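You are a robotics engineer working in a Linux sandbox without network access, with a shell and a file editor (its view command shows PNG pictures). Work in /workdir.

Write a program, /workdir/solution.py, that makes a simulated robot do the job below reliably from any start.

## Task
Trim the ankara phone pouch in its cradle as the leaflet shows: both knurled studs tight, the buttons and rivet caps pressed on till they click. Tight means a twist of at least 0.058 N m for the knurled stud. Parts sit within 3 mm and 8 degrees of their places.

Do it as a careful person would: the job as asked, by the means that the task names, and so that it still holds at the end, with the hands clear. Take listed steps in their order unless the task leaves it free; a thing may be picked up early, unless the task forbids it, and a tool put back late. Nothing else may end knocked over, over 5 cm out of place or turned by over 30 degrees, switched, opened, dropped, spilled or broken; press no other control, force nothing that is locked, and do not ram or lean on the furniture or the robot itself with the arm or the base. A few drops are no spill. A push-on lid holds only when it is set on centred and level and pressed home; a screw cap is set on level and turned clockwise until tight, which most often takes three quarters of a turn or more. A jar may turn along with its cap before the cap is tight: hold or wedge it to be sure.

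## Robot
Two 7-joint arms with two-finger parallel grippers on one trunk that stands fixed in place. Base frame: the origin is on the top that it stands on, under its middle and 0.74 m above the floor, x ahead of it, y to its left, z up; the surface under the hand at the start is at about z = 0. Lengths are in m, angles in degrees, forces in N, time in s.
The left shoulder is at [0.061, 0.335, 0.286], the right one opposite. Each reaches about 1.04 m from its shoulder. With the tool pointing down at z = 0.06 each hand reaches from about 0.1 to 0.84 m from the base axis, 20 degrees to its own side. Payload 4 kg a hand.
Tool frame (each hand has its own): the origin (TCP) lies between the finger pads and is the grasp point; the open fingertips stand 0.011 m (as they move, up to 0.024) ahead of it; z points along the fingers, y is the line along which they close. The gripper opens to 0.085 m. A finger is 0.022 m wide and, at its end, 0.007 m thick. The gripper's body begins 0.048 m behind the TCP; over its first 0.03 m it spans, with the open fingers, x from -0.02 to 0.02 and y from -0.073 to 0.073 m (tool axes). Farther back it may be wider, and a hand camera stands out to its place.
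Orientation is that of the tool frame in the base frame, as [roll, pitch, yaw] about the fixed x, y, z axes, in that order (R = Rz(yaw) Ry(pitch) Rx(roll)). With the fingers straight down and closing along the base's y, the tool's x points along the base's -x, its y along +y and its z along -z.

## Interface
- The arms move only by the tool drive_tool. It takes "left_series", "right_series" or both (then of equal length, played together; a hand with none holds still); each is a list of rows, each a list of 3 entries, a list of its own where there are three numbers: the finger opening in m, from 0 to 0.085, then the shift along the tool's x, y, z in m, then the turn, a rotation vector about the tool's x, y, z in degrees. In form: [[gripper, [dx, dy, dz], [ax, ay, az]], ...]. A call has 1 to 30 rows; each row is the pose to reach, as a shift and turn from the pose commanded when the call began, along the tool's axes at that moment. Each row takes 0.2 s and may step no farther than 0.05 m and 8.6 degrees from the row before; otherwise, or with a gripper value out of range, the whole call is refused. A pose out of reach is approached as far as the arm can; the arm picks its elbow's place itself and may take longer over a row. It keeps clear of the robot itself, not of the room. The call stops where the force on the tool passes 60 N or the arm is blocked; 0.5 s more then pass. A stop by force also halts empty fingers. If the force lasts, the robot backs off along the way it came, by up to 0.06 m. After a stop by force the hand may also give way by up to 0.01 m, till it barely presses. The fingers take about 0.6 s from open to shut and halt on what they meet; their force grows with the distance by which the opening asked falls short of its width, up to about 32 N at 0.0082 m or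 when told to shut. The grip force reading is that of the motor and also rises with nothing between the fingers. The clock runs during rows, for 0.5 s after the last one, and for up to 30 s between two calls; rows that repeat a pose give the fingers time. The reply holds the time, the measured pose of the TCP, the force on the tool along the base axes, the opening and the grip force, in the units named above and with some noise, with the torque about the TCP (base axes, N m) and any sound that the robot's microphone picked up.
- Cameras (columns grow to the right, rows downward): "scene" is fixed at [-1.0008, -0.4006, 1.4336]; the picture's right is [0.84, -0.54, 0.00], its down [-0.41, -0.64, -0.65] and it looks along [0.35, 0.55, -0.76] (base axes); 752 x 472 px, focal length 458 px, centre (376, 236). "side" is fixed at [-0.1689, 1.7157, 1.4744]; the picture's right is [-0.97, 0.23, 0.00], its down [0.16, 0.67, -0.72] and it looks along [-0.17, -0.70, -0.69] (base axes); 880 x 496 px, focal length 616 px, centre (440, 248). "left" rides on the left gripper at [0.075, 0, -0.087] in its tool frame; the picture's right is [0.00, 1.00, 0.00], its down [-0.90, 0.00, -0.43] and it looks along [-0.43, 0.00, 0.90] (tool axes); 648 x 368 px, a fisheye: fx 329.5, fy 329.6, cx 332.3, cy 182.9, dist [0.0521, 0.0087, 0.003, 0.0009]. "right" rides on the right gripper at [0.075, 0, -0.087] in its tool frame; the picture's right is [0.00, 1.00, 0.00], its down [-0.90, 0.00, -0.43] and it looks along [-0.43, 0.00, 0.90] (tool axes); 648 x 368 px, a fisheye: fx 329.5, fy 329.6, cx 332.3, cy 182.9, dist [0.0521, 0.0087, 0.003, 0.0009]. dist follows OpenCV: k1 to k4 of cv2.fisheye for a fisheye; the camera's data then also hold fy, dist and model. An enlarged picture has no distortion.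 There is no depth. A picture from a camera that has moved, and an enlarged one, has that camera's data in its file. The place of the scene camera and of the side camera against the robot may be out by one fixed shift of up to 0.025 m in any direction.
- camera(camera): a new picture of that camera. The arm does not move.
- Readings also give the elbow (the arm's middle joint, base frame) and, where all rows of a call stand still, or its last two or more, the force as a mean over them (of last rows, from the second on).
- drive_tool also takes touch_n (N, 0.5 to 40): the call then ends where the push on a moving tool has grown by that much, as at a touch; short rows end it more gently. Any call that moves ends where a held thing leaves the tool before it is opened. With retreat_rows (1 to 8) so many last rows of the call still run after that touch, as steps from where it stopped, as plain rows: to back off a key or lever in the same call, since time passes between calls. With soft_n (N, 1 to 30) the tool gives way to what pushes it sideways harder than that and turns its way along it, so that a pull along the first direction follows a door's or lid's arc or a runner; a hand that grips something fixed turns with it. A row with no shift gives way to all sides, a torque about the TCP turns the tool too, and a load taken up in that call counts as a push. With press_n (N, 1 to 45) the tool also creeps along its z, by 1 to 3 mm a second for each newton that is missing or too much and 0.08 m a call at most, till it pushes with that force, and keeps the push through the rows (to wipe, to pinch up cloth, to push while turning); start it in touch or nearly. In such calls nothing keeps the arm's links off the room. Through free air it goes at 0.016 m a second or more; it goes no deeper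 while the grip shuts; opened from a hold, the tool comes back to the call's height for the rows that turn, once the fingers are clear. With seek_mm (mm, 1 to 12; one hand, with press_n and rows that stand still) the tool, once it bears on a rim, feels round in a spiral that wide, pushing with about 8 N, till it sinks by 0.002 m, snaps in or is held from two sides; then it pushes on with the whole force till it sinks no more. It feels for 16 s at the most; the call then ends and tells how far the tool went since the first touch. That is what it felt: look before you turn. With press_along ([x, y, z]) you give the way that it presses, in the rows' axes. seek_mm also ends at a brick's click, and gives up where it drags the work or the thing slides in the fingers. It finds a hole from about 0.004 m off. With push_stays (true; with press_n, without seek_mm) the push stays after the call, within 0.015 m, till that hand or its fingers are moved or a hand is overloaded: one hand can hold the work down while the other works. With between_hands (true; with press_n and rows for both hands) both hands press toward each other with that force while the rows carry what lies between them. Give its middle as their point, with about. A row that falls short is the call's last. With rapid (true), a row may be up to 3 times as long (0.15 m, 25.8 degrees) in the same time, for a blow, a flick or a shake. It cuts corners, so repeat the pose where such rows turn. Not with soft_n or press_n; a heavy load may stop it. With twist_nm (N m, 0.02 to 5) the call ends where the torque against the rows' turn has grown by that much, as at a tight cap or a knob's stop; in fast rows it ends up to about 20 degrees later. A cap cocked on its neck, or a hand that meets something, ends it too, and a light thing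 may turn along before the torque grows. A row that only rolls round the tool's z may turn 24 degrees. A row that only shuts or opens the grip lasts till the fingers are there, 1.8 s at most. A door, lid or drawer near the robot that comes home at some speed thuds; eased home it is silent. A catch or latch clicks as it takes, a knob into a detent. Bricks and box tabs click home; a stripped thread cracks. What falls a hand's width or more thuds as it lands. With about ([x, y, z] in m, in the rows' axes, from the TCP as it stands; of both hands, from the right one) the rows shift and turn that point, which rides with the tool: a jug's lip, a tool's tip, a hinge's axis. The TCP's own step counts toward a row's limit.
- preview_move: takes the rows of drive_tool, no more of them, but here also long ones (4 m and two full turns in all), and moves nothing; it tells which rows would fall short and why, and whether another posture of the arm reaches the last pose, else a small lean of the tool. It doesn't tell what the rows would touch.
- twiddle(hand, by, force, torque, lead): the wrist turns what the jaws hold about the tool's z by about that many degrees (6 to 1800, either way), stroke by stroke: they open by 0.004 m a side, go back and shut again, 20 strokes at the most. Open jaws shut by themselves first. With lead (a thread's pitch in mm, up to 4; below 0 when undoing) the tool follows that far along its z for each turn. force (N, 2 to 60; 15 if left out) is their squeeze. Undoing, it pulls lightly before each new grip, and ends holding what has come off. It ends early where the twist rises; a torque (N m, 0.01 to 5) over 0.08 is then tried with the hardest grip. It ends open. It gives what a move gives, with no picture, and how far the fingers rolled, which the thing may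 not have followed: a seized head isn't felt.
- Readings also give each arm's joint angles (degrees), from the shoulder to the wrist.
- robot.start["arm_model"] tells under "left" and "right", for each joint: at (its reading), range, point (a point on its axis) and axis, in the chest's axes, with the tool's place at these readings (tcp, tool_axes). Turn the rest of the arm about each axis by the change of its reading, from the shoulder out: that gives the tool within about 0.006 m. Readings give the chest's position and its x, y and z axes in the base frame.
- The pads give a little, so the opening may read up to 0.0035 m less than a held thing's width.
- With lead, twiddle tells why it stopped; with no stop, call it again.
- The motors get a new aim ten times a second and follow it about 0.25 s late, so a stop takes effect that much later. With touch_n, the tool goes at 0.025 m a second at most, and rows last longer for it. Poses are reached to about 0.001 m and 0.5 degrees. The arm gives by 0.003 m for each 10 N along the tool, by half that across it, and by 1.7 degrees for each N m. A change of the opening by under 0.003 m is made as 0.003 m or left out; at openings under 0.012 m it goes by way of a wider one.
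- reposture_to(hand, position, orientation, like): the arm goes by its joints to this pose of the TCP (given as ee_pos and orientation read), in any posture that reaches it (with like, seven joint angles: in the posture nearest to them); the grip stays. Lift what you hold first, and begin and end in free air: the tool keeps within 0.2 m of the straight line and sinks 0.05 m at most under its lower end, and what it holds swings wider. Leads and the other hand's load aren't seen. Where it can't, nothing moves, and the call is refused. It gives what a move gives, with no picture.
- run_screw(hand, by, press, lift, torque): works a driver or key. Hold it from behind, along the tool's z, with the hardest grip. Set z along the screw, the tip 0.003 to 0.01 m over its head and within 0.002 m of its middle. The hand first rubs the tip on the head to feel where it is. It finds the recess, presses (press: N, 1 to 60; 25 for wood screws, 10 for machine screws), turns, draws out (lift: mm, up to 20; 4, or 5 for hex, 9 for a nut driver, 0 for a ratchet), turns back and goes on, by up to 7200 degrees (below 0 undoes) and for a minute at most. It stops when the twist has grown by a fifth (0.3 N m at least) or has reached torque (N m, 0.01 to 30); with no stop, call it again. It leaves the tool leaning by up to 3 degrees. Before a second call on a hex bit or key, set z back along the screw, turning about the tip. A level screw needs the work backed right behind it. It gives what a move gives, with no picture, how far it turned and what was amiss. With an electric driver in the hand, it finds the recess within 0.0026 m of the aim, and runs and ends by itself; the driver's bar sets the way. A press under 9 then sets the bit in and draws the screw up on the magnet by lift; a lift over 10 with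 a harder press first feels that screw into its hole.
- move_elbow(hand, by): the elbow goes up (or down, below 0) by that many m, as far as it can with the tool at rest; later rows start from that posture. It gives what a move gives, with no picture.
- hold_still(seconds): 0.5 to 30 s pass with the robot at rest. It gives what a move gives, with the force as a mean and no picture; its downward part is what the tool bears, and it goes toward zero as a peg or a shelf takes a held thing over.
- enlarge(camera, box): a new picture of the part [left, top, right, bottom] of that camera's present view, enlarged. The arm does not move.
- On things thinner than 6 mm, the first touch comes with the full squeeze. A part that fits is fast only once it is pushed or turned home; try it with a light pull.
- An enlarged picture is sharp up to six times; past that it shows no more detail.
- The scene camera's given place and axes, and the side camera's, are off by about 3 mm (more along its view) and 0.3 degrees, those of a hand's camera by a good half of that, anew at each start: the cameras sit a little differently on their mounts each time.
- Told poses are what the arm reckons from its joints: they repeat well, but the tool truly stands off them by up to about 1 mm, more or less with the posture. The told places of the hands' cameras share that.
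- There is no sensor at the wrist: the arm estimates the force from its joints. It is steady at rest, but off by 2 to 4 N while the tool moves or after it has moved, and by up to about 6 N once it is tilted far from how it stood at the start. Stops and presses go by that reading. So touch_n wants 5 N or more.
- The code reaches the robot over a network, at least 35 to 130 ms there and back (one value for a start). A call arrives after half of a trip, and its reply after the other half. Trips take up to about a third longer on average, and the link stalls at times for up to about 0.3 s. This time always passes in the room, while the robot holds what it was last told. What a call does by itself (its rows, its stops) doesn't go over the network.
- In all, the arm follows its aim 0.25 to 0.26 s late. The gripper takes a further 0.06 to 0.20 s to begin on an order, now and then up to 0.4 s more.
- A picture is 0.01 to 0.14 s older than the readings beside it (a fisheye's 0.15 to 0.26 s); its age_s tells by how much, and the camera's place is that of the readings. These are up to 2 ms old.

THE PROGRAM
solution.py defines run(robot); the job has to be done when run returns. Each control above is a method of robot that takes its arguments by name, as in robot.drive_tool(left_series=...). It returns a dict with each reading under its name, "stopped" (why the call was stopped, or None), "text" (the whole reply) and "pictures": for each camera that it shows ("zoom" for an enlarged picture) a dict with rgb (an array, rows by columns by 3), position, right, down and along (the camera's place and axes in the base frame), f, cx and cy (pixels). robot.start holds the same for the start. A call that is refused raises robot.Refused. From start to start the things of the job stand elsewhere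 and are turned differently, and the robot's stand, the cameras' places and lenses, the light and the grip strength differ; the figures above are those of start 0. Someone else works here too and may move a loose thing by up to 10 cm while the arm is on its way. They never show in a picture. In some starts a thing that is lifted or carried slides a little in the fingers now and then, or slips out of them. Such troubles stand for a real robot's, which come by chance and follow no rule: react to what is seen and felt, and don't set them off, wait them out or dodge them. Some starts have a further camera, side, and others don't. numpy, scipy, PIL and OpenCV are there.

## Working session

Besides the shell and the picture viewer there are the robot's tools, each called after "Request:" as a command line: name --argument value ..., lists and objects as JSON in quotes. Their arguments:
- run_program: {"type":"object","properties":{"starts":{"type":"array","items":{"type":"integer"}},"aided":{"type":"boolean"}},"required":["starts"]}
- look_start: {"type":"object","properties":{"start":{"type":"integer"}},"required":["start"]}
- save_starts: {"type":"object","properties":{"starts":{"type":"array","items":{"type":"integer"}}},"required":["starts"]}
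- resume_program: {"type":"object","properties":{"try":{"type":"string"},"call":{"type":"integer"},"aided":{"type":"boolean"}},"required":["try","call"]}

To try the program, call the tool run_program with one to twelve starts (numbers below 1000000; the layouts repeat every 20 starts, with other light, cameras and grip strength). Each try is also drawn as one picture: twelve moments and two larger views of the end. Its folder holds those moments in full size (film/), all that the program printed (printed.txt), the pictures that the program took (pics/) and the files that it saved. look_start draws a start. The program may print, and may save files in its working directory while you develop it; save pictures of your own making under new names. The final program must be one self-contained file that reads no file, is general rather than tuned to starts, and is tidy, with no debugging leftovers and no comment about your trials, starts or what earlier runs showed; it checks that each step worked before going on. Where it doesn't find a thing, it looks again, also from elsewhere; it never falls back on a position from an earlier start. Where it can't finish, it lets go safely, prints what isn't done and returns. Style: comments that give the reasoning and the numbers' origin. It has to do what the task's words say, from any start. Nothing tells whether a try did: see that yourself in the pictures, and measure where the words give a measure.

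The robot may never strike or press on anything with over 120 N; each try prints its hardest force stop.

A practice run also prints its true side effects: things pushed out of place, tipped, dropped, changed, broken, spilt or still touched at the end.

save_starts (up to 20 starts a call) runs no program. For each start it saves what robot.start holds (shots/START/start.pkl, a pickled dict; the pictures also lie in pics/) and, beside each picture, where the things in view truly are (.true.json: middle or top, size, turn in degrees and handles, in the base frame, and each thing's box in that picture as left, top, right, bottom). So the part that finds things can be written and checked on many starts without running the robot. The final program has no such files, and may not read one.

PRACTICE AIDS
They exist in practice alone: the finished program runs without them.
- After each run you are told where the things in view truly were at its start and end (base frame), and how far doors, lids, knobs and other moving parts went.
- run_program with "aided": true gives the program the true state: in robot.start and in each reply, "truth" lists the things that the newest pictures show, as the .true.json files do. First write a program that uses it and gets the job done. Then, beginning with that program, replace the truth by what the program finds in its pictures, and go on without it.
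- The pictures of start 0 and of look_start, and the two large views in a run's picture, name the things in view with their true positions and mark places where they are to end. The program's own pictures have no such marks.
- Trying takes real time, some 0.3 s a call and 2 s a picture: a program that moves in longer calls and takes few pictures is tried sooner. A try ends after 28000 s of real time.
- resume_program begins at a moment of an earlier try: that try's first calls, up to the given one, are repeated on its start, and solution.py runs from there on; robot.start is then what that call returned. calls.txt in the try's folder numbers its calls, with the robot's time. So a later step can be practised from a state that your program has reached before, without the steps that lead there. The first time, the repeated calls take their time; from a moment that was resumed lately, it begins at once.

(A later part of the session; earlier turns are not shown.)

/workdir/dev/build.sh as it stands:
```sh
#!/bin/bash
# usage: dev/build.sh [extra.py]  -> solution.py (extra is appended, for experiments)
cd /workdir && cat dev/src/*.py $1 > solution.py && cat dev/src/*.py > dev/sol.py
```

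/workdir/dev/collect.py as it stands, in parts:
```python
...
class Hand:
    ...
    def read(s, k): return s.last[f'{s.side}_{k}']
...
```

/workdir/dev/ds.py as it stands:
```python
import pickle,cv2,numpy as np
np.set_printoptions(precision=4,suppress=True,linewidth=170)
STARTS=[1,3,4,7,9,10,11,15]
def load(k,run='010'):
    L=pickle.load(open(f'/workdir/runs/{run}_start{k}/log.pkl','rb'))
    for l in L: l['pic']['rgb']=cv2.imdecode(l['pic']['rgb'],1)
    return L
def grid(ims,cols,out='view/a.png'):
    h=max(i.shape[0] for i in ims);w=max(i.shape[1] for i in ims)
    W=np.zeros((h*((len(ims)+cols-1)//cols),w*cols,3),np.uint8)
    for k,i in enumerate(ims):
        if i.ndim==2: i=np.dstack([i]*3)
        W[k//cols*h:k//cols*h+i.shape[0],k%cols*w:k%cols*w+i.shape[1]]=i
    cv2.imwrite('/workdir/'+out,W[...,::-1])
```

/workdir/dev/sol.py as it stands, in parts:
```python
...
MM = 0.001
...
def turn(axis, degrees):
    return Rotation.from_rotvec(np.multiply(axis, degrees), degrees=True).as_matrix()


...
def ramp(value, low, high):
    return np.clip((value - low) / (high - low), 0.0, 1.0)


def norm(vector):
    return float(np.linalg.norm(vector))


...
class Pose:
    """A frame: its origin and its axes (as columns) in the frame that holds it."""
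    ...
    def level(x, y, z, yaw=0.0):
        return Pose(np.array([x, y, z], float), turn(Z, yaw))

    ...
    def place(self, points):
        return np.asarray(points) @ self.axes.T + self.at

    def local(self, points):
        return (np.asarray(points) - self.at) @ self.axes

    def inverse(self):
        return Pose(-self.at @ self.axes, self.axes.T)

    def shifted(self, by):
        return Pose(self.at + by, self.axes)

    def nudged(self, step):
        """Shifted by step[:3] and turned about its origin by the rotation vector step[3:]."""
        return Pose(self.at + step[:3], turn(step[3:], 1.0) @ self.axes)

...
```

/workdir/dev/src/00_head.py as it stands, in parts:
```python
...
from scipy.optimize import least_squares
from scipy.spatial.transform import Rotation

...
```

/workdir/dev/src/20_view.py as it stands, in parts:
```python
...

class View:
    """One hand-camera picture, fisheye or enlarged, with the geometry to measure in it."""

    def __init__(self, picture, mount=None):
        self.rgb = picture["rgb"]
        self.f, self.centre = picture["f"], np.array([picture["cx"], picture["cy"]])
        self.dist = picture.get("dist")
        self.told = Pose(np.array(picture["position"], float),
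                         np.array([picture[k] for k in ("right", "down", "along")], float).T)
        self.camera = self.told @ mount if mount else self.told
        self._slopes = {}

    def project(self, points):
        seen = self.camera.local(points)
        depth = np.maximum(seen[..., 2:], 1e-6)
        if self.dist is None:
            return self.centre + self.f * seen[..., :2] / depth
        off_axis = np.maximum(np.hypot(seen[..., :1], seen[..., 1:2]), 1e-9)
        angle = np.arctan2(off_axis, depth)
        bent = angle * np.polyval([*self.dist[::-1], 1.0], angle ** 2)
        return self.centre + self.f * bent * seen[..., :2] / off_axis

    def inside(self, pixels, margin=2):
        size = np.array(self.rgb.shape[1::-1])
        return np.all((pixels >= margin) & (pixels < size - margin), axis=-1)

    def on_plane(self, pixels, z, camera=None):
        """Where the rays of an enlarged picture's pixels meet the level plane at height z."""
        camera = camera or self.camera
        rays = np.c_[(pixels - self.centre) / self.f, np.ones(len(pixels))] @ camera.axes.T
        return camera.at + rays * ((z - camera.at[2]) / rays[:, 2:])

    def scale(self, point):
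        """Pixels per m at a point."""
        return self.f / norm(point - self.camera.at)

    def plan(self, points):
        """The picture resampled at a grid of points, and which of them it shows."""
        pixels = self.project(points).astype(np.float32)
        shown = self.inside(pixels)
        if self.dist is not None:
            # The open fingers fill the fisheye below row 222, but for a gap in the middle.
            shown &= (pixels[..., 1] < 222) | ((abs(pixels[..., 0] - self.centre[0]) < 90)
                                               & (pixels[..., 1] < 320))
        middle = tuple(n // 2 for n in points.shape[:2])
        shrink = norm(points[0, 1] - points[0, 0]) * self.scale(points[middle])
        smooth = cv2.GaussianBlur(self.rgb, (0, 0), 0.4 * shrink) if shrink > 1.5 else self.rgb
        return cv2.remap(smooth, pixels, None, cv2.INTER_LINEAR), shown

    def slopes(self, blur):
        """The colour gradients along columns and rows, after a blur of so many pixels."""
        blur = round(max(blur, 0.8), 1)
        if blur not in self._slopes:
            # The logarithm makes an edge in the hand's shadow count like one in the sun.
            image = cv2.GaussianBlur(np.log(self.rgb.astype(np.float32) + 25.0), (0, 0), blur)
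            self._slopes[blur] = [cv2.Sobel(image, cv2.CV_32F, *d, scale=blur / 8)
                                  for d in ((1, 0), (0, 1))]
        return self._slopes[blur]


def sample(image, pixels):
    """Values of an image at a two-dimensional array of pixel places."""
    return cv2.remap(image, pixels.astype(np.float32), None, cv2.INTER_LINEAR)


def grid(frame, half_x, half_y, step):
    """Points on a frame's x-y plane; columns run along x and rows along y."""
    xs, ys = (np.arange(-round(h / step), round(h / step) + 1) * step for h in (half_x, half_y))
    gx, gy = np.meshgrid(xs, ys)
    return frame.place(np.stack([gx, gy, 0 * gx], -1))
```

```bash
cd /workdir && cat > dev/src/10_parts.py <<'E'


# ------------------------------------------------------------------------------- parts

def circle(radius, z, x=0.0, y=0.0, count=32):
    angles = np.linspace(0, 2 * np.pi, count, endpoint=False)
    return np.c_[x + radius * np.cos(angles), y + radius * np.sin(angles), np.full(count, z)] * MM


@dataclass
class Kind:
    """A kind of part.  Its frame stands in the middle of its underside, z up."""
    name: str
    colour: str
    cloud: np.ndarray      # points whose convex hull is the body
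    rings: list            # (circle, +1 on the top or -1 underneath): holes and prints
    flat: bool = False

    def __post_init__(self):
        self.size = np.ptp(self.cloud, axis=0)
        self.middle = np.array([0.0, 0.0, self.size[2] / 2])


def round_part(name, colour, profile, rings=()):
    """A turned part, from its (radius, height) profile in mm."""
    cloud = np.concatenate([circle(r, z, count=48) for r, z in profile])
    return Kind(name, colour, cloud, [(circle(r, z), side) for r, z, side in rings])


def flat_part(name, colour, corners, holes):
    """A 4 mm thick patch with 5 mm holes.  Its corners and edges are slightly rounded."""
    corners = np.array(corners, float)
    core = corners - 2.0 * np.sign(corners)
    cloud = np.concatenate([circle(r, z, x, y, 16) for x, y in core
                            for r, z in ((1.6, 0), (2.0, 0.5), (2.0, 3.5), (1.6, 4))])
    return Kind(name, colour, cloud, [(circle(2.5, 4, x, 0 + y, 16), 1) for x, y in holes], True)


def rectangle(half_x, half_y):
    return [(half_x, half_y), (-half_x, half_y), (-half_x, -half_y), (half_x, -half_y)]


STRAP = flat_part("strap loop", "navy", rectangle(24, 10), [(-17, 0), (5, 0)])
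TAB = flat_part("closing tab", "yellow", [(34, 20), (-21.5, 20), (-34, 13), (-34, -13),
                                          (-21.5, -20), (34, -20)], [(-16, 0), (22, 0)])
BAND = flat_part("pocket band", "navy", rectangle(24, 45), [(0, 34), (0, -34)])
STUD = round_part("knurled stud", "yellow", [(4.5, 0), (7.0, 3), (7.3, 3.5), (7.3, 11.4), (7.0, 12)],
                  [(2.35, 12, 1), (2.9, 0, -1), (4.0, 0, -1)])
LARGE = round_part("large button", "navy", [(13.5, 0), (13.5, 7), (12.5, 9), (8, 10.5), (0.1, 11)])
WHITE, ORANGE, GREEN = (
    round_part(colour + " button", colour, [(10.5, 0), (10.5, 6), (9.5, 8), (7, 9.5), (0.1, 10)])
    for colour in ("white", "orange", "green"))
CAP = round_part("rivet cap", "chrome", [(7, 0), (7, 4.5), (6, 6.8), (3.5, 8), (0.1, 8.4)])

TABLE_Z, BOARD_Z, STAND_Z, POUCH_Z = 0.0, 9 * MM, 17 * MM, 27 * MM
E
cat > dev/src/25_find.py <<'E'


def colour_map(rgb, colour, step):
    """How much each pixel of a plan with this step looks like the colour, from 0 to 1.

    The logarithms of red/green and blue/green hardly change with the light.  They read about
    (-0.1, 0.5) on navy, (0.5, 0.5) on magenta, (0.25, -1.1) on yellow and brass, (0.6, -0.8)
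    on orange, (-0.8, -0.5) on green, (0.3, -0.3) on wood and (-0.1, 0) on the board.
    """
    smooth = cv2.GaussianBlur(rgb, (0, 0), max(0.5, 0.8 * MM / step))
    log = np.log(smooth.astype(np.float32) + 6.0)
    red, blue = log[..., 0] - log[..., 1], log[..., 2] - log[..., 1]
    yellow = ramp(-blue - red, 0.3, 0.6)
    if colour == "yellow":
        return yellow * ramp(red, -0.3, -0.1)
    if colour == "navy":
        return ramp(blue - np.maximum(red, 0), 0.18, 0.33)
    if colour == "magenta":
        return ramp(np.minimum(red, blue), 0.1, 0.25)
    if colour == "green":
        return ramp(-red, 0.35, 0.6)
    if colour == "orange":
        return ramp(red, 0.2, 0.35) * ramp(-blue, 0.4, 0.6) * ramp(red + 0.4 * blue, 0.0, 0.1)
    grey = 1 - ramp(np.hypot(red, blue + 0.06), 0.17, 0.3)
    if colour == "grey":
        return grey
    # White cloth and chrome have no hue: they stand out against what lies round them.
    around = np.log(cv2.medianBlur(smooth, round(20 * MM / step) * 2 + 1).astype(np.float32) + 6.0)
    if colour == "white":
        return grey * ramp((log - around)[..., 0], 0.1, 0.35)
    return grey * ramp(np.linalg.norm(log - around, axis=-1), 0.05, 0.3)


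def stencil(corners, step, half):
    """A filter that gives the mean inside a convex outline less that of a belt round it."""
    mask = np.zeros((2 * half + 1,) * 2, np.uint8)
    hull = cv2.convexHull(np.round((corners[:, :2] / step + half) * 16).astype(np.int32))
    cv2.fillConvexPoly(mask, hull, 1, shift=4)
    away = cv2.distanceTransform(1 - mask, cv2.DIST_L2, 3) * step
    belt = (away > 2.5 * MM) & (away < 8 * MM)
    return (mask / mask.sum() - belt / belt.sum()).astype(np.float32)


def match_shape(image, cloud, step, yaws):
    """For each pixel, the best response of a colour map to an outline, and the yaw of it."""
    half = int((np.hypot(cloud[:, 0], cloud[:, 1]).max() + 8 * MM) / step) + 1
    scores = np.array([cv2.filter2D(image, -1, stencil(cloud @ turn(Z, yaw).T, step, half),
                                    borderType=cv2.BORDER_REPLICATE) for yaw in yaws])
    return scores.max(0), np.asarray(yaws)[scores.argmax(0)]


def candidates(views, kind, points, count):
    """The likeliest places of a part on a grid of points, by colour and size: (score, pose)."""
    step = norm(points[0, 1] - points[0, 0])
    maps = []
    for view in views:
        rgb, shown = view.plan(points)
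        maps.append(np.where(shown, colour_map(rgb, kind.colour, step), np.nan))
    seen = np.sum(~np.isnan(maps), axis=0)
    image = (np.nansum(maps, axis=0) / np.maximum(seen, 1)).astype(np.float32)
    score, yaw = match_shape(image, kind.cloud, step, range(0, 180, 6) if kind.flat else [0])
    found = []
    for _ in range(count):
        best = np.unravel_index(score.argmax(), score.shape)
        if score[best] < 0.15:
            break
        found.append((float(score[best]), Pose(points[best], turn(Z, yaw[best]))))
        score[np.linalg.norm(points - points[best], axis=-1) < 0.4 * kind.size[:2].sum()] = 0
    return found


def outline(kind, pose, view):
    """Points of a part on the edges that a view should show, and the edges' normals there."""
    pixels = view.project(pose.place(kind.cloud))
    hull = cv2.convexHull(pixels.astype(np.float32), returnPoints=False)[:, 0]
    hull = np.r_[hull, hull[0]]
    sides = np.diff(pixels[hull], axis=0)
    run = np.r_[0, np.cumsum(np.linalg.norm(sides, axis=1))]
    marks = np.linspace(0, run[-1], 120 if kind.flat else 72, endpoint=False)
    points = [np.stack([np.interp(marks, run, column) for column in kind.cloud[hull].T], -1)]
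    tangents = [sides[np.searchsorted(run, marks, "right") - 1]]
    sight = pose.local(view.camera.at)
    for ring, side in kind.rings:
        if side * sight[2] > 0.25 * norm(sight):
            seen = view.project(pose.place(ring))
            points.append(ring)
            tangents.append(np.roll(seen, -1, 0) - np.roll(seen, 1, 0))
    normals = np.concatenate(tangents)[:, ::-1] * [1, -1]
    return np.concatenate(points), normals / np.linalg.norm(normals, axis=1, keepdims=True)


def edge_strength(view, blur, pixels, normals):
    """The colour gradient across and along the expected edge, at rows of pixels per normal."""
    xx, xy, yy = np.moveaxis(sample(view.edges(blur), pixels), -1, 0)
    nx, ny = normals.T[..., None].astype(np.float32)
    across = np.maximum(xx * nx * nx + 2 * xy * nx * ny + yy * ny * ny, 0)
    return np.sqrt(across), np.sqrt(np.maximum(xx + yy - across, 0))


def slide_outline(views, kind, pose, reach, step=0.35 * MM):
    """Tries the outline at level shifts of up to reach; gives the best score and pose."""
    shifts = grid(Pose(np.zeros(3)), reach, reach, step).reshape(-1, 3)
    total = 0.0
    for view in views:
        points, normals = outline(kind, pose, view)
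        pixels = view.project(pose.place(points))
        moved = view.project(pose.at + shifts) - view.project(pose.at)
        across, along = edge_strength(view, 0.7 * step * view.scale(pose.at),
                                      pixels[:, None] + moved, normals)
        total = total + np.mean(across / (across + 2 * along + 0.03), axis=0)
    return float(total.max()) / len(views), pose.shifted(shifts[total.argmax()])


def edge_offsets(view, kind, pose, reach):
    """For each outline point, how far off along its normal the nearest clear edge lies (m)."""
    points, normals = outline(kind, pose, view)
    scale = view.scale(pose.at)
    offsets = np.linspace(-reach, reach, 33)
    pixels = view.project(pose.place(points))
    across, along = edge_strength(view, 0.1 * MM * scale,
                                  pixels[:, None] + normals[:, None] * offsets[:, None] * scale,
                                  normals)
    inner = across[:, 1:-1]
    peaks = (inner >= across[:, :-2]) & (inner > across[:, 2:]) & (inner > 2 * along[:, 1:-1])
    merit = peaks * (inner > 0.015) * inner * np.exp(-(offsets[1:-1] / reach) ** 2)
    clear = (merit.max(1) > 0) & view.inside(pixels, 5)
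    return points[clear], normals[clear], offsets[1:-1][merit.argmax(1)][clear], len(points)


SLIDE, SPIN = [0, 1], [5]          # components of a step as Pose.nudged takes it
RISE, TILT = [2], [3, 4]


def fit_outline(views, kind, pose, free):
    """Draws an outline onto the nearest edges; gives the share of it that lies on one."""
    unit = np.diag([MM, MM, MM, 1.0, 1.0, 1.0])[free]
    for reach in (0.9 * MM, 0.7 * MM, 0.5 * MM, 0.5 * MM):
        slopes, offsets = [], []
        for view in views:
            points, normals, offset, _ = edge_offsets(view, kind, pose, reach)
            here = view.project(pose.place(points))
            slopes.append(np.array([np.sum((view.project(pose.nudged(u).place(points)) - here)
                                           * normals, 1) for u in unit]).T / view.scale(pose.at))
            offsets.append(offset)
        slopes, offsets = np.concatenate(slopes) / MM, np.concatenate(offsets) / MM
        step = np.zeros(len(free))
        for _ in range(8):
            weighted = slopes.T / (1 + ((offsets - slopes @ step) / 0.15) ** 2)
            step = np.linalg.solve(weighted @ slopes + 0.01 * np.eye(len(free)), weighted @ offsets)
        pose = pose.nudged(step @ unit)
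    shares = [np.sum(abs(offset) < 0.3 * MM) / count for *_, offset, count
              in (edge_offsets(view, kind, pose, 0.6 * MM) for view in views)]
    return float(min(shares)), pose
E
python3 - <<'E'
import re
s=open('/workdir/dev/src/20_view.py').read()
a=s.index('    def slopes(');b=s.index('def sample(')
s=s[:a]+'''    def edges(self, blur):
        """The colour gradient's products (xx, xy, yy) after a blur of so many pixels."""
        blur = round(max(blur, 1.0) * 4) / 4
        if blur not in self._edges:
            # The logarithm makes an edge in the hand's shadow count like one in the sun.
            image = cv2.GaussianBlur(np.log(self.rgb.astype(np.float32) + 25.0), (0, 0), blur)
            gx, gy = (cv2.Sobel(image, cv2.CV_32F, *d, scale=blur / 8) for d in ((1, 0), (0, 1)))
            self._edges[blur] = np.dstack([g.sum(-1) for g in (gx * gx, gx * gy, gy * gy)])
        return self._edges[blur]


'''+s[b:]
s=s.replace('self._slopes = {}','self._edges = {}')
open('/workdir/dev/src/20_view.py','w').write(s)
E
cat > /tmp/a.py <<'E'
import sys,json,glob,pickle,time;sys.path.insert(0,'dev')
import ds
from sol import *
KN={'strap':STRAP,'tab':TAB,'band':BAND,'stud':STUD,'large':LARGE,'white':WHITE,'orange cov':ORANGE,'green cov':GREEN,'rivet':CAP}
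for k in ds.STARTS:
    L=ds.load(k);T={}
    for l in L:
        for t in l['truth']: T[(t['name'],tuple(t['centre']))]=t
    B=[t for t in T.values() if 'board' in t['name']][0]['centre']
    V=[View(l['pic']) for l in L if l['tag']=='survey']
    out=[];t0=time.time()
    for n,kind in KN.items():
        pts=grid(Pose.level(0.28,B[1]-0.05,0.011 if kind is STUD else 0.021),0.21,0.42,0.002)
        tr=[np.array(t['centre']) for t in T.values() if n in t['name']]
        c=candidates(V,kind,pts,len(tr)+1)
        out.append(n[:4]+':'+' '.join('%.2f%s'%(s,'' if (d:=min(norm((p.at-t)[:2]) for t in tr))<0.012 else '*') for s,p in c))
    print(k,'|'.join(out),round(time.time()-t0,1))
E
dev/build.sh; python3 /tmp/a.py
```

```text
1 stra:0.89 0.83 0.72*|tab:0.82|band:0.93 0.42*|stud:0.64 0.36* 0.36*|larg:0.87 0.61*|whit:0.71 0.27*|oran:0.55|gree:0.75|rive:0.59 0.58 0.55* 0.8
3 stra:0.75 0.72 0.70*|tab:0.81|band:0.84 0.37*|stud:0.81 0.37 0.35*|larg:0.67 0.58*|whit:0.81 0.29*|oran:0.73 0.37*|gree:0.79|rive:0.59* 0.58* 0.54* 0.7
4 stra:0.87* 0.86 0.73*|tab:0.82|band:0.92 0.43*|stud:0.42 0.38* 0.37*|larg:0.82 0.60*|whit:0.74 0.55*|oran:0.64|gree:0.78|rive:0.58* 0.58 0.57 0.7
7 stra:0.79 0.78 0.73*|tab:0.83|band:0.86 0.39*|stud:0.72 0.43 0.37*|larg:0.68 0.58*|whit:0.83 0.25*|oran:0.70 0.20*|gree:0.76|rive:0.60* 0.56* 0.50 0.7
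9 stra:0.82 0.81 0.71*|tab:0.81|band:0.87 0.43*|stud:0.65 0.40 0.37*|larg:0.83 0.58*|whit:0.80 0.29*|oran:0.64|gree:0.81|rive:0.47* 0.45 0.44* 0.8
10 stra:0.79 0.78 0.75*|tab:0.82|band:0.85 0.42*|stud:0.54 0.38* 0.38*|larg:0.71 0.58*|whit:0.32 0.24*|oran:0.40 0.18*|gree:0.75|rive:0.59* 0.59* 0.57 0.8
11 stra:0.80 0.75 0.69*|tab:0.81|band:0.86 0.40*|stud:0.71 0.47 0.38*|larg:0.76 0.59*|whit:0.82 0.53*|oran:0.67 0.15*|gree:0.78|rive:0.58* 0.50* 0.49* 0.7
15 stra:0.81 0.80 0.73*|tab:0.80 0.15*|band:0.85 0.40*|stud:0.61 0.39* 0.38*|larg:0.82 0.57*|whit:0.81 0.23*|oran:0.66|gree:0.78|rive:0.48* 0.48* 0.48* 0.8
```

```bash
cd /workdir && python3 - <<'E'
s=open('/workdir/dev/src/25_find.py').read()
a=s.index('def candidates(');b=s.index('def outline(')
s=s[:a]+'''def candidates(views, kind, points, count):
    """The likeliest places of a part on a grid of points, by colour and size: (score, pose)."""
    step = norm(points[0, 1] - points[0, 0])
    scores, yaws = [], []
    for view in views:
        rgb, shown = view.plan(points)
        score, yaw = match_shape(colour_map(rgb, kind.colour, step) * shown, kind.cloud, step,
                                 range(0, 180, 6) if kind.flat else [0])
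        whole = cv2.erode(shown.astype(np.uint8), np.ones((int(kind.size.max() / step) | 1,) * 2))
        scores.append(np.maximum(score, 0) * whole)
        yaws.append(yaw)
    # Views from different sides put a tall part up to 6 mm apart, and brass that mirrors the
    # light has no colour in some of them, so the two best views nearby count.
    near = np.ones((int(12 * MM / step) | 1,) * 2)
    support = np.sort([cv2.dilate(score, near) for score in scores], axis=0)[-2:].mean(0)
    scores = np.array(scores)
    merit = 0.9 * support + 0.1 * scores.max(0)
    found = []
    for _ in range(count):
        best = np.unravel_index(merit.argmax(), merit.shape)
        if merit[best] < 0.12:
            break
        yaw = yaws[scores[:, best[0], best[1]].argmax()][best]
        found.append((float(merit[best]), Pose(points[best], turn(Z, yaw))))
        merit[np.linalg.norm(points - points[best], axis=-1) < 0.55 * kind.size[:2].sum()] = 0
    return found


'''+s[b:]
s=s.replace("belt = (away > 2.5 * MM) & (away < 8 * MM)\n    return (mask / mask.sum() - belt / belt.sum())","belt = (away > 4 * MM) & (away < 10 * MM)\n    return (mask / mask.sum() - 2 * belt / belt.sum())")
s=s.replace("max() + 8 * MM) / step","max() + 10 * MM) / step").replace("less that of a belt","less twice that of a belt")
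open('/workdir/dev/src/25_find.py','w').write(s)
E
dev/build.sh; cp /tmp/a.py dev/t_survey.py; python3 dev/t_survey.py
cat > /tmp/b.py <<'E'
import sys;sys.path.insert(0,'dev')
import ds
from sol import *
ims=[]
for k in (3,10):
    L=ds.load(k);V=[View(l['pic']) for l in L if l['tag']=='survey']
    pts=grid(Pose.level(0.33,0.15,0.021,-90),0.36,0.17,0.0015)
    for v in (V[1],V[3]):
        rgb,sh=v.plan(pts); ims+=[rgb[::-1]]+[(colour_map(rgb,c,0.0015)*sh*255).astype(np.uint8)[::-1] for c in ('chrome','white')]
ds.grid(ims,3)
E
python3 /tmp/b.py
```

```text
1 stra:0.92 0.91 0.66*|tab:0.84|band:0.93 0.36*|stud:0.71 0.46* 0.35*|larg:0.91 0.47*|whit:0.90 0.36*|oran:0.62 0.16*|gree:0.90 0.15*|rive:0.76* 0.72* 0.64* 2.4
3 stra:0.78 0.78 0.62*|tab:0.87|band:0.83 0.31*|stud:0.84 0.69 0.44|larg:0.71 0.45*|whit:0.93 0.38*|oran:0.82 0.27*|gree:0.84|rive:0.75* 0.70* 0.64* 2.3
4 stra:0.91 0.88 0.66*|tab:0.83|band:0.93 0.37*|stud:0.66 0.33 0.26*|larg:0.88 0.47*|whit:0.81 0.52*|oran:0.68 0.16*|gree:0.83|rive:0.75* 0.67 0.66* 2.3
7 stra:0.82 0.80 0.61*|tab:0.86|band:0.88 0.33*|stud:0.78 0.67 0.37*|larg:0.80 0.50*|whit:0.90 0.31*|oran:0.74 0.17*|gree:0.81|rive:0.78* 0.74* 0.71* 2.4
9 stra:0.89 0.88 0.64*|tab:0.86|band:0.93 0.35*|stud:0.71 0.53 0.46*|larg:0.89 0.48*|whit:0.91 0.35*|oran:0.71 0.22*|gree:0.91|rive:0.75* 0.71* 0.70* 2.4
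10 stra:0.82 0.79 0.65*|tab:0.85|band:0.85 0.36*|stud:0.59 0.34* 0.28|larg:0.75 0.49*|whit:0.47 0.34*|oran:0.44 0.13*|gree:0.83|rive:0.76* 0.73* 0.72* 2.3
11 stra:0.82 0.81 0.63*|tab:0.86|band:0.86 0.36*|stud:0.92 0.71 0.45*|larg:0.78 0.49*|whit:0.91 0.58*|oran:0.65 0.20*|gree:0.81|rive:0.74* 0.70* 0.70* 2.3
15 stra:0.91 0.88 0.64*|tab:0.85|band:0.89 0.35*|stud:0.75 0.59 0.40*|larg:0.88 0.54*|whit:0.90 0.31*|oran:0.76|gree:0.86|rive:0.75* 0.72* 0.69* 2.3
```

View /workdir/view/a.png

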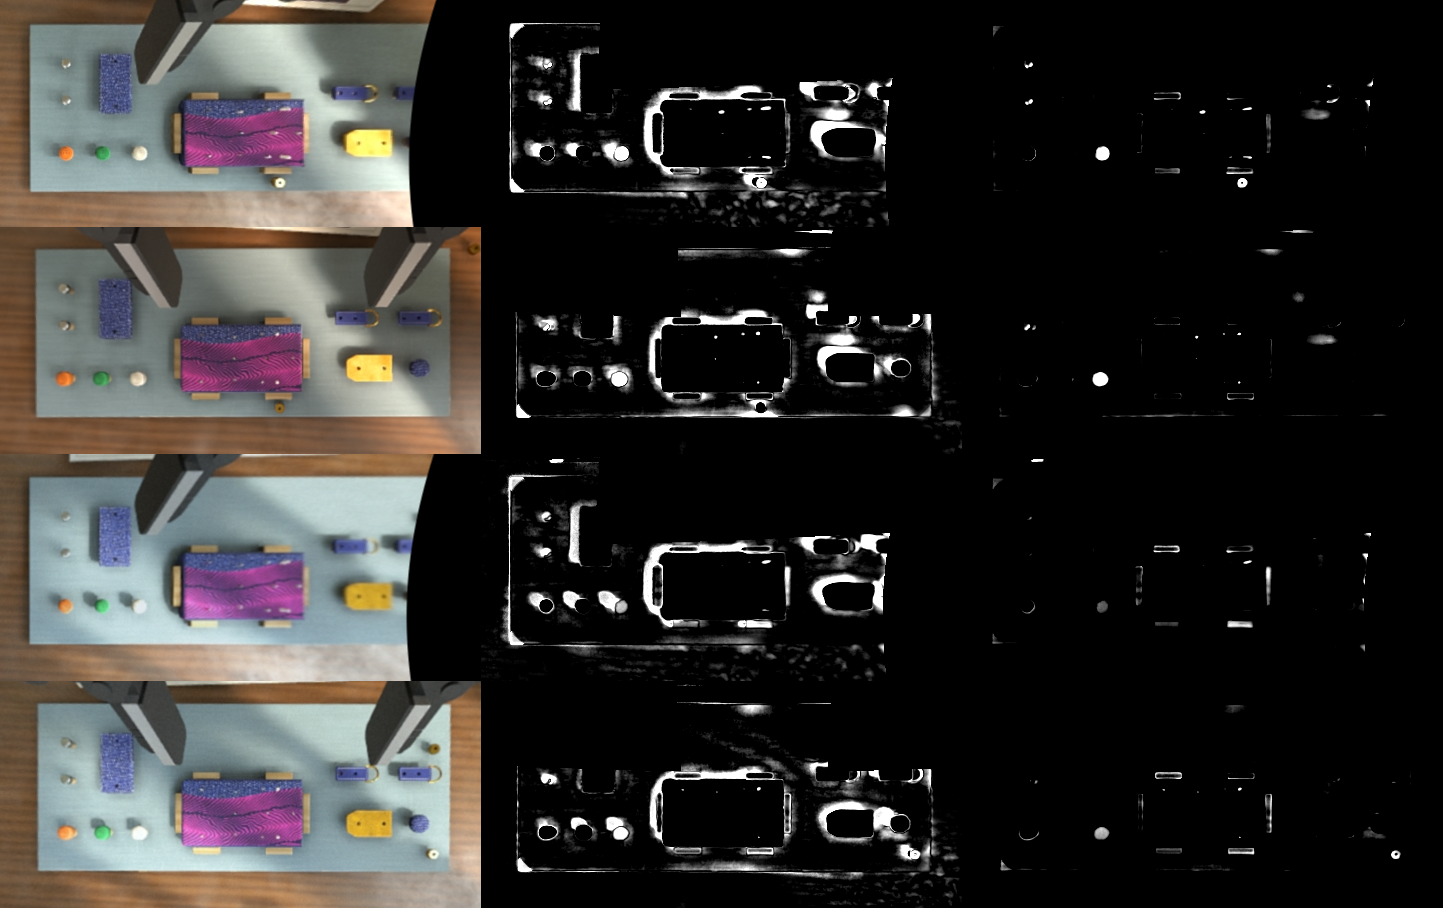

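```bash
cd /workdir && python3 - <<'E'
s=open('/workdir/dev/src/20_view.py').read()
a=s.index('class View:');b=s.index('    def project(')
s=s[:a]+'''class View:
    """One hand-camera picture, fisheye or enlarged, with the geometry to measure in it."""

    def __init__(self, picture, tool, mount):
        self.rgb, self.tool = picture["rgb"], tool
        self.f, self.centre = picture["f"], np.array([picture["cx"], picture["cy"]])
        self.dist = picture.get("dist")
        axes = np.array([picture[name] for name in ("right", "down", "along")], float).T
        self.told = tool.inverse() @ Pose(np.array(picture["position"], float), axes)
        self.remount(mount)
        self._edges = {}

    def remount(self, mount):
        """Corrects the camera's told place by a small motion in the tool's frame."""
        self.camera = self.tool @ mount @ self.told

'''+s[b:]
a=s.index('    def on_plane(');b=s.index('    def scale(')
s=s[:a]+'''    def on_plane(self, pixels, z):
        """Where the rays of an enlarged picture's pixels meet the level plane at height z."""
        rays = np.c_[(pixels - self.centre) / self.f, np.ones(len(pixels))] @ self.camera.axes.T
        return self.camera.at + rays * ((z - self.camera.at[2]) / rays[:, 2:])

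'''+s[b:]
a=s.index('        shown = self.inside(pixels)');b=s.index('        middle = tuple')
s=s[:a]+'''        # Rays that pass the open fingertips on the far side are hidden, but for the gap.
        rays = self.tool.local(points) - self.told.at
        passing = self.told.at + rays * (0.1 / np.maximum(rays[..., 2:], 1e-6))
        clear = (passing[..., 0] > 0.014) | ((abs(passing[..., 1]) < 0.038) & (passing[..., 0] > -0.05))
        shown = self.inside(pixels) & clear
'''+s[b:]
open('/workdir/dev/src/20_view.py','w').write(s)
s=open('/workdir/dev/src/25_find.py').read()
a=s.index('    grey = 1 - ramp');b=s.index('def stencil(')
s=s[:a]+'''    grey = 1 - ramp(np.hypot(red, blue + 0.06), 0.17, 0.3)
    if colour == "grey":
        return grey
    if colour == "white":
        around = cv2.medianBlur(smooth[..., 0], round(20 * MM / step) * 2 + 1)
        return grey * ramp(log[..., 0] - np.log(around + 6.0), 0.05, 0.3)
    # Chrome has no hue of its own, but it glitters where the board and shadows are smooth.
    detail = log[..., 0] - cv2.GaussianBlur(log[..., 0], (0, 0), 2 * MM / step)
    return ramp(np.sqrt(cv2.GaussianBlur(detail ** 2, (0, 0), 1.5 * MM / step)), 0.012, 0.05)


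'''+s[b:]
s=s.replace('''        whole = cv2.erode''','''        if kind.colour == "chrome":
            score *= ramp(cv2.GaussianBlur(colour_map(rgb, "grey", step), (0, 0), 3 * MM / step),
                          0.5, 0.9)
        whole = cv2.erode''')
open('/workdir/dev/src/25_find.py','w').write(s)
s=open('/workdir/dev/ds.py').read()
s+='''
def view(l,mount=None):
    from sol import View,Pose,Rotation
    tool=Pose(np.array(l['tcp']),Rotation.from_euler('xyz',l['rpy'],degrees=True).as_matrix())
    return View(l['pic'],tool,mount or Pose(np.zeros(3)))
def truth(L):
    T={}
    for l in L:
        for t in l['truth'] or []: T[(t['name'],tuple(t['centre']))]=t
    return list(T.values())
'''
open('/workdir/dev/ds.py','w').write(s)
E
cat > dev/t_survey.py <<'E'
import sys,json,glob,pickle,time;sys.path.insert(0,'dev')
import ds
from sol import *
KN={'strap':STRAP,'tab':TAB,'band':BAND,'stud':STUD,'large':LARGE,'white':WHITE,'orange cov':ORANGE,'green cov':GREEN,'rivet':CAP}
for k in ds.STARTS:
    L=ds.load(k);T=ds.truth(L)
    B=[t for t in T if 'board' in t['name']][0]['centre']
    V=[ds.view(l) for l in L if l['tag'] in sys.argv[1:]]
    out=[];t0=time.time()
    for n,kind in KN.items():
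        pts=grid(Pose.level(0.28,B[1]-0.05,0.011 if kind is STUD else 0.021),0.21,0.42,0.003 if kind.flat else 0.0015)
        tr=[np.array(t['centre']) for t in T if n in t['name']]
        c=candidates(V,kind,pts,len(tr)+1)
        out.append(n[:3]+':'+' '.join('%.2f%s'%(s,'' if (d:=min(norm((p.at-t)[:2]) for t in tr))<0.012 else '*'+(str(np.round(p.at[:2]-B[:2],2)) if kind in (STUD,CAP) else '')) for s,p in c).replace('0.','.'))
    print(k,'|'.join(out),round(time.time()-t0,1))
E
sed -i 's/^@dataclass\nclass Kind/XX/' dev/src/10_parts.py; python3 - <<'E'
s=open('/workdir/dev/src/10_parts.py').read().replace('@dataclass\nclass Kind','@dataclass(eq=False)\nclass Kind');open('/workdir/dev/src/10_parts.py','w').write(s)
E
dev/build.sh; python3 dev/t_survey.py survey;python3 dev/t_survey.py surveyz
```

```text
1 str:.95 .93 .67*|tab:.80|ban:.91 .35*|stu:.76 .38 .27|lar:.94 .56*|whi:.94 .36*|ora:.70 .13*|gre:.94|riv:.82 .81 .55*[ .01 -.2 ] 2.4
3 str:.80 .78 .59*|tab:.84|ban:.80 .30*|stu:.88 .69 .32*[-.05 -.18]|lar:.76 .59*|whi:.96 .38*|ora:.89 .25*|gre:.90|riv:.80 .79 .41*[ .01 -.2 ] 2.2
4 str:.95 .91* .66*|tab:.79|ban:.90 .36*|stu:.69 .34 .22*[-.04 -.16]|lar:.90 .51*|whi:.90 .52*|ora:.76 .14*|gre:.89|riv:.83 .77 .37*[.12 .01] 2.2
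7 str:.83 .82 .62*|tab:.83|ban:.84 .32*|stu:.81 .69 .29|lar:.83 .51*|whi:.96 .37*|ora:.81 .16*|gre:.88|riv:.83 .74 .43*[.   .25] 2.1
9 str:.89* .88* .63*|tab:.82|ban:.89 .35*|stu:.75 .55 .25*[-.01 -.38]|lar:.92 .51*|whi:.96 .38*|ora:.79|gre:.95|riv:.79 .75 .69 2.1
10 str:.84 .77 .63*|tab:.82|ban:.81 .36*|stu:.64 .32*[-.05 -.17] .31|lar:.81 .57*|whi:.69 .40*|ora:.49|gre:.89|riv:.80 .76 .53*[-.1  -.29] 2.1
11 str:.82 .80 .63*|tab:.83|ban:.82 .35*|stu:.95 .75 .46*[ .14 -.11]|lar:.82 .51*|whi:.94 .60*|ora:.70 .19*|gre:.86|riv:.87 .80 .51*[.05 .27] 2.1
15 str:.88 .88 .62*|tab:.82|ban:.86 .33*|stu:.77 .60 .40|lar:.90 .52*|whi:.96 .34*|ora:.83|gre:.93|riv:.77 .70 .54*[ .01 -.29] 2.2
1 str:.95 .93 .63*|tab:.84|ban:.88 .36*|stu:.84 .66 .35*[ .07 -.28]|lar:.95 .63*|whi:.94 .39*|ora:.87 .18*|gre:.96|riv:.75 .72 .35 4.3
3 str:.82 .77 .48*|tab:.82|ban:.64 .25*|stu:.95 .85 .46*[-.12 -.07]|lar:.66 .61*|whi:.96 .49*|ora:.95 .31*|gre:.95|riv:.68 .68 .42*[ .01 -.2 ] 4.0
4 str:.92 .88* .62*|tab:.84|ban:.88 .36*|stu:.83 .65 .25*[-.13 -.03]|lar:.87 .55*|whi:.94 .65*|ora:.84 .17*|gre:.97|riv:.71 .71 .38*[ .15 -.1 ] 3.9
7 str:.90 .89 .52*|tab:.84|ban:.45 .29*|stu:.89 .79 .33*[ .08 -.15]|lar:.71 .54*|whi:.96 .54*|ora:.87 .16*|gre:.95|riv:.74 .65 .43*[.   .25] 4.1
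9 str:.91 .91 .59*|tab:.84|ban:.49 .34*|stu:.85 .76 .21*[-.03 -.38]|lar:.89 .56*|whi:.94 .39*|ora:.84|gre:.97|riv:.69 .65 .54*[.01 .25] 4.0
10 str:.90 .89 .62*|tab:.85|ban:.77 .34*|stu:.81 .69 .19*[ .07 -.28]|lar:.78 .62*|whi:.87 .48*|ora:.86 .14*|gre:.96|riv:.61 .60 .51*[ .02 -.3 ] 4.1
11 str:.87 .85 .51*|tab:.85|ban:.62 .29*|stu:.97 .88 .42*[ .14 -.11]|lar:.78 .51*|whi:.95 .48*|ora:.90 .20*|gre:.95|riv:.66 .65 .40*[.02 .25] 4.1
15 str:.93* .92 .59*|tab:.84|ban:.85 .33*|stu:.86 .74 .58*[-.16 -.23]|lar:.85 .51*|whi:.95 .45*|ora:.93 .13*|gre:.95|riv:.70 .65 .53*[.01 .25] 4.0
```

```bash
cd /workdir && python3 - <<'E'
s=open('/workdir/dev/src/10_parts.py').read()
a=s.index('@dataclass(eq=False)');b=s.index('def rectangle(')
s=s[:a]+'''@dataclass(eq=False)
class Kind:
    """A kind of thing.  Its frame stands in the middle of its underside, z up."""
    name: str
    colour: str
    bodies: list           # clouds of points, each the corners of a convex body
    rings: list            # (circle, +1 on the top or -1 underneath): holes and prints
    flat: bool = False

    def __post_init__(self):
        self.cloud = np.concatenate(self.bodies)
        self.size = np.ptp(self.cloud, axis=0)
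        self.middle = np.array([0.0, 0.0, self.size[2] / 2])


def turned(profile, x=0.0, y=0.0, count=48):
    """A turned body, from its (radius, height) profile in mm."""
    return np.concatenate([circle(r, z, x, y, count) for r, z in profile])


def round_part(name, colour, profile, rings=()):
    return Kind(name, colour, [turned(profile)], [(circle(r, z), side) for r, z, side in rings])


def flat_part(name, colour, corners, holes):
    """A 4 mm thick patch with 5 mm holes.  Its corners and edges are slightly rounded."""
    edge = [(1.6, 0), (2.0, 0.5), (2.0, 3.5), (1.6, 4)]
    body = np.concatenate([turned(edge, x, y, 16) for x, y in corners - 2.0 * np.sign(corners)])
    return Kind(name, colour, [body], [(circle(2.5, 4, x, y, 16), 1) for x, y in holes], True)


'''+s[b:]
s+='''
# The pouch's frame lies in the middle of its top, x toward the tab's end and y toward the
# dotted stripe.  Its 4 mm pins have pointed tips; the two threaded posts are only chamfered.
CLOTH = Kind("pouch", "cloth", [np.c_[rectangle(90, 50), np.zeros(4)] * MM], [], True)
PIN_PLACES = [(-58, 34, 9.7), (-58, -34, 9.7), (-9, 31, 6.2), (-9, 0, 6.2), (-9, -31, 6.2),
              (31, 35, 6.2), (31, -35, 6.2), (38, 0, 10.2), (76, 0, 6.2)]
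PINS = Kind("pins", "white",
            [turned([(2, 0), (2, h - 2.5), (0.9, h)], x, y, 16) for x, y, h in PIN_PLACES]
            + [turned([(2, 0), (2, 12.2), (1.3, 13)], 53, y, 16) for y in (35, -35)], [])
'''
open('/workdir/dev/src/10_parts.py','w').write(s)
s=open('/workdir/dev/src/25_find.py').read()
a=s.index('    pixels = view.project(pose.place(kind.cloud))');b=s.index('    sight = pose.local')
s=s[:a]+'''    points, tangents = [], []
    for body in kind.bodies:
        pixels = view.project(pose.place(body))
        hull = cv2.convexHull(pixels.astype(np.float32), returnPoints=False)[:, 0]
        hull = np.r_[hull, hull[0]]
        sides = np.diff(pixels[hull], axis=0)
        run = np.r_[0, np.cumsum(np.linalg.norm(sides, axis=1))]
        count = int(np.clip(run[-1] / view.scale(pose.at) / (0.7 * MM), 20, 140))
        marks = np.linspace(0, run[-1], count, endpoint=False)
        points.append(np.stack([np.interp(marks, run, column) for column in body[hull].T], -1))
        tangents.append(sides[np.searchsorted(run, marks, "right") - 1])
'''+s[b:]
s=s.replace('''    if colour == "green":''','''    if colour == "cloth":
        return ramp(blue, 0.12, 0.27)
    if colour == "green":''')
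open('/workdir/dev/src/25_find.py','w').write(s)
E
cat > dev/src/30_pouch.py <<'E'


# ------------------------------------------------------------------------------- pouch

def spot_pouch(views):
    """The pouch's pose to a few mm, from pictures of the whole table."""
    table = grid(Pose.level(0.35, 0.1, POUCH_Z), 0.3, 0.55, 4 * MM)
    found = candidates(views, CLOTH, table, 1)
    if not found or found[0][0] < 0.4:
        return None
    pose = found[0][1]
    lean = 0.0
    for view in views:
        rgb, shown = view.plan(grid(pose, 0.08, 0.048, 2 * MM))
        navy = (colour_map(rgb, "navy", 2 * MM) * shown).mean(1)
        lean += navy[-12:].sum() - navy[:12].sum()
    return pose if lean > 0 else pose @ Pose.level(0, 0, 0, 180)


def fit_pins(view, guess):
    """The pouch's pose as one close picture of its bare pins shows it."""
    tries = [slide_outline([view], PINS, guess @ Pose.level(0, 0, 0, yaw), 8 * MM, 0.6 * MM)
             for yaw in range(-5, 6)]
    pose = max(tries, key=lambda t: t[0])[1]
    tries = [slide_outline([view], PINS, pose.nudged(np.array([0, 0, rise, 0, 0, yaw])), 2 * MM)
             for yaw in (-0.5, 0, 0.5) for rise in (-2 * MM, 0, 2 * MM)]
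    pose = fit_outline([view], PINS, max(tries, key=lambda t: t[0])[1], SLIDE + RISE + SPIN)[1]
    return fit_outline([view], PINS, pose, SLIDE + RISE + TILT + SPIN)


def solve_mount(views, poses):
    """The correction of a camera's mount that makes its views of the pins agree.

    An error of the mount turns with the wrist while the pouch stays, so views at several
    yaws tell the two apart.  Gives the correction, the pouch's pose and the misfit in m.
    """
    marks = PINS.cloud[::12]
    pixels = [view.project(pose.place(marks)) for view, pose in zip(views, poses)]
    start = Pose.level(*poses[0].at[:2], POUCH_Z, poses[0].yaw)

    def unpack(x):
        return (Pose(np.zeros(3)).nudged(np.r_[x[:3] * MM, x[3:6]]),
                start.nudged(np.array([x[6] * MM, x[7] * MM, 0, 0, 0, x[8]])))

    def misfit(x):
        mount, pouch = unpack(x)
        errors = []
        for view, seen in zip(views, pixels):
            view.remount(mount)
            error = (view.project(pouch.place(marks)) - seen) / view.scale(pouch.at) / MM
            errors.append(error[view.inside(seen)].ravel())
        # The mount is within about 2 mm and 0.2 degrees of what is told.
        return np.concatenate(errors + [x[:3] / 2, x[3:6] / 0.2])

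    best = least_squares(misfit, np.zeros(9))
    return (*unpack(best.x), float(np.sqrt(np.mean(misfit(best.x)[:-6] ** 2))) * MM)


class Pouch:
    """Where the pouch lies.  It has about 1 mm of play in its cradle, and its pins get
    covered, so it is found anew before each step by the print on its cloth."""

    STEP = 0.2 * MM

    def __init__(self, pose):
        self.pose = pose
        self.marks, self.looks = np.zeros((0, 2)), np.zeros((0, 128), np.float32)

    def features(self, view, pose):
        """Places (in the pouch's frame, if it lay at pose) and looks of spots in the print."""
        rgb, shown = view.plan(grid(pose, 0.088, 0.048, self.STEP))
        log = np.log(rgb[..., 0].astype(np.float32) + 15.0)
        even = np.clip(128 + 110 * (log - cv2.GaussianBlur(log, (0, 0), 15)), 0, 255)
        mask = cv2.erode(shown.astype(np.uint8), np.ones((15, 15)))
        spots, looks = cv2.SIFT_create(2500).detectAndCompute(even.astype(np.uint8), mask)
        if not spots:
            return np.zeros((0, 2)), np.zeros((0, 128), np.float32)
        return np.array([spot.pt for spot in spots]) * self.STEP - [0.088, 0.048], looks

    def learn(self, view, pose):
        marks, looks = self.features(view, pose)
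        self.marks, self.looks = np.r_[self.marks, marks], np.r_[self.looks, looks]

    def locate(self, view):
        """Updates the pose from a close picture; tells whether the print was recognised."""
        marks, looks = self.features(view, self.pose)
        pairs = []
        tree = cKDTree(self.marks)
        for mark, look, near in zip(marks, looks, tree.query_ball_point(marks, 8 * MM)):
            if near:
                unlike = np.linalg.norm(self.looks[near] - look, axis=1)
                if unlike.min() < 200:
                    pairs.append((self.marks[near[unlike.argmin()]], mark))
        if len(pairs) < 30:
            return False
        known, seen = np.array(pairs).transpose(1, 0, 2) / MM
        motion, agree = cv2.estimateAffinePartial2D(known.copy(), seen.copy(),
                                                    ransacReprojThreshold=0.25)
        if motion is None or agree.sum() < 25:
            return False
        # A print that looks too large lies nearer the camera: the scale gives the height.
        scale, yaw = np.hypot(*motion[:, 0]), math.degrees(math.atan2(motion[1, 0], motion[0, 0]))
        middle = self.pose.place([*motion[:, 2] * MM, 0.0])
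        at = view.camera.at + (middle - view.camera.at) / scale
        if abs(at[2] - POUCH_Z) > 4 * MM:
            return False
        self.pose = Pose.level(*at, self.pose.yaw + yaw)
        self.agree = int(agree.sum())
        return True
E
sed -i 's/^from scipy.spatial.transform/from scipy.spatial import cKDTree\nfrom scipy.spatial.transform/' dev/src/00_head.py
cat > dev/t_pouch.py <<'E'
import sys,json,glob,pickle,time;sys.path.insert(0,'dev')
import ds
from sol import *
np.set_printoptions(precision=2)
M={}
for k in ds.STARTS:
    L=ds.load(k);T=ds.truth(L);t0=time.time()
    P=[t for t in T if 'phone' in t['name']][0]
    g=spot_pouch([ds.view(L[9]),ds.view(L[6])])
    print(k,'spot',(g.at-P['centre'])[:2]*1000,round(g.yaw,1),P['yaw'])
    for side,tag in (('right','pouch2'),('left','pouch')):
        V=[ds.view(l) for l in L if l['tag']==tag and l['side']==side]
        F=[fit_pins(v,g) for v in V]
        mount,pp,err=solve_mount(V,[f[1] for f in F]); M[k,side]=mount
        out=''
        if side=='right':
            po=Pouch(pp)
            for v in V:
                q=fit_outline([v],PINS,slide_outline([v],PINS,pp,0.002)[1],SLIDE+RISE+SPIN)[1]; po.learn(v,q)
        for v in V[:3]:
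            po.pose=pp; ok=po.locate(v); out+=f' {po.agree if ok else 0}:{(po.pose.at-pp.at)*1000}'
        print('  ',side,np.array([f[0] for f in F]),mount.at*1000,Rotation.from_matrix(mount.axes).as_rotvec(degrees=True),(pp.at-P['centre'])[:2]*1000,round(pp.yaw,2),'e%.2f'%(err*1000),out,round(time.time()-t0))
pickle.dump({k:(m.at,m.axes) for k,m in M.items()},open('dev/mounts.pkl','wb'))
E
dev/build.sh; python3 dev/t_pouch.py | tr -s ' '
```

```text
Traceback (most recent call last):
  File "/workdir/dev/t_pouch.py", line 10, in <module>
    print(k,'spot',(g.at-P['centre'])[:2]*1000,round(g.yaw,1),P['yaw'])
                    ^^^^
AttributeError: 'NoneType' object has no attribute 'at'
```

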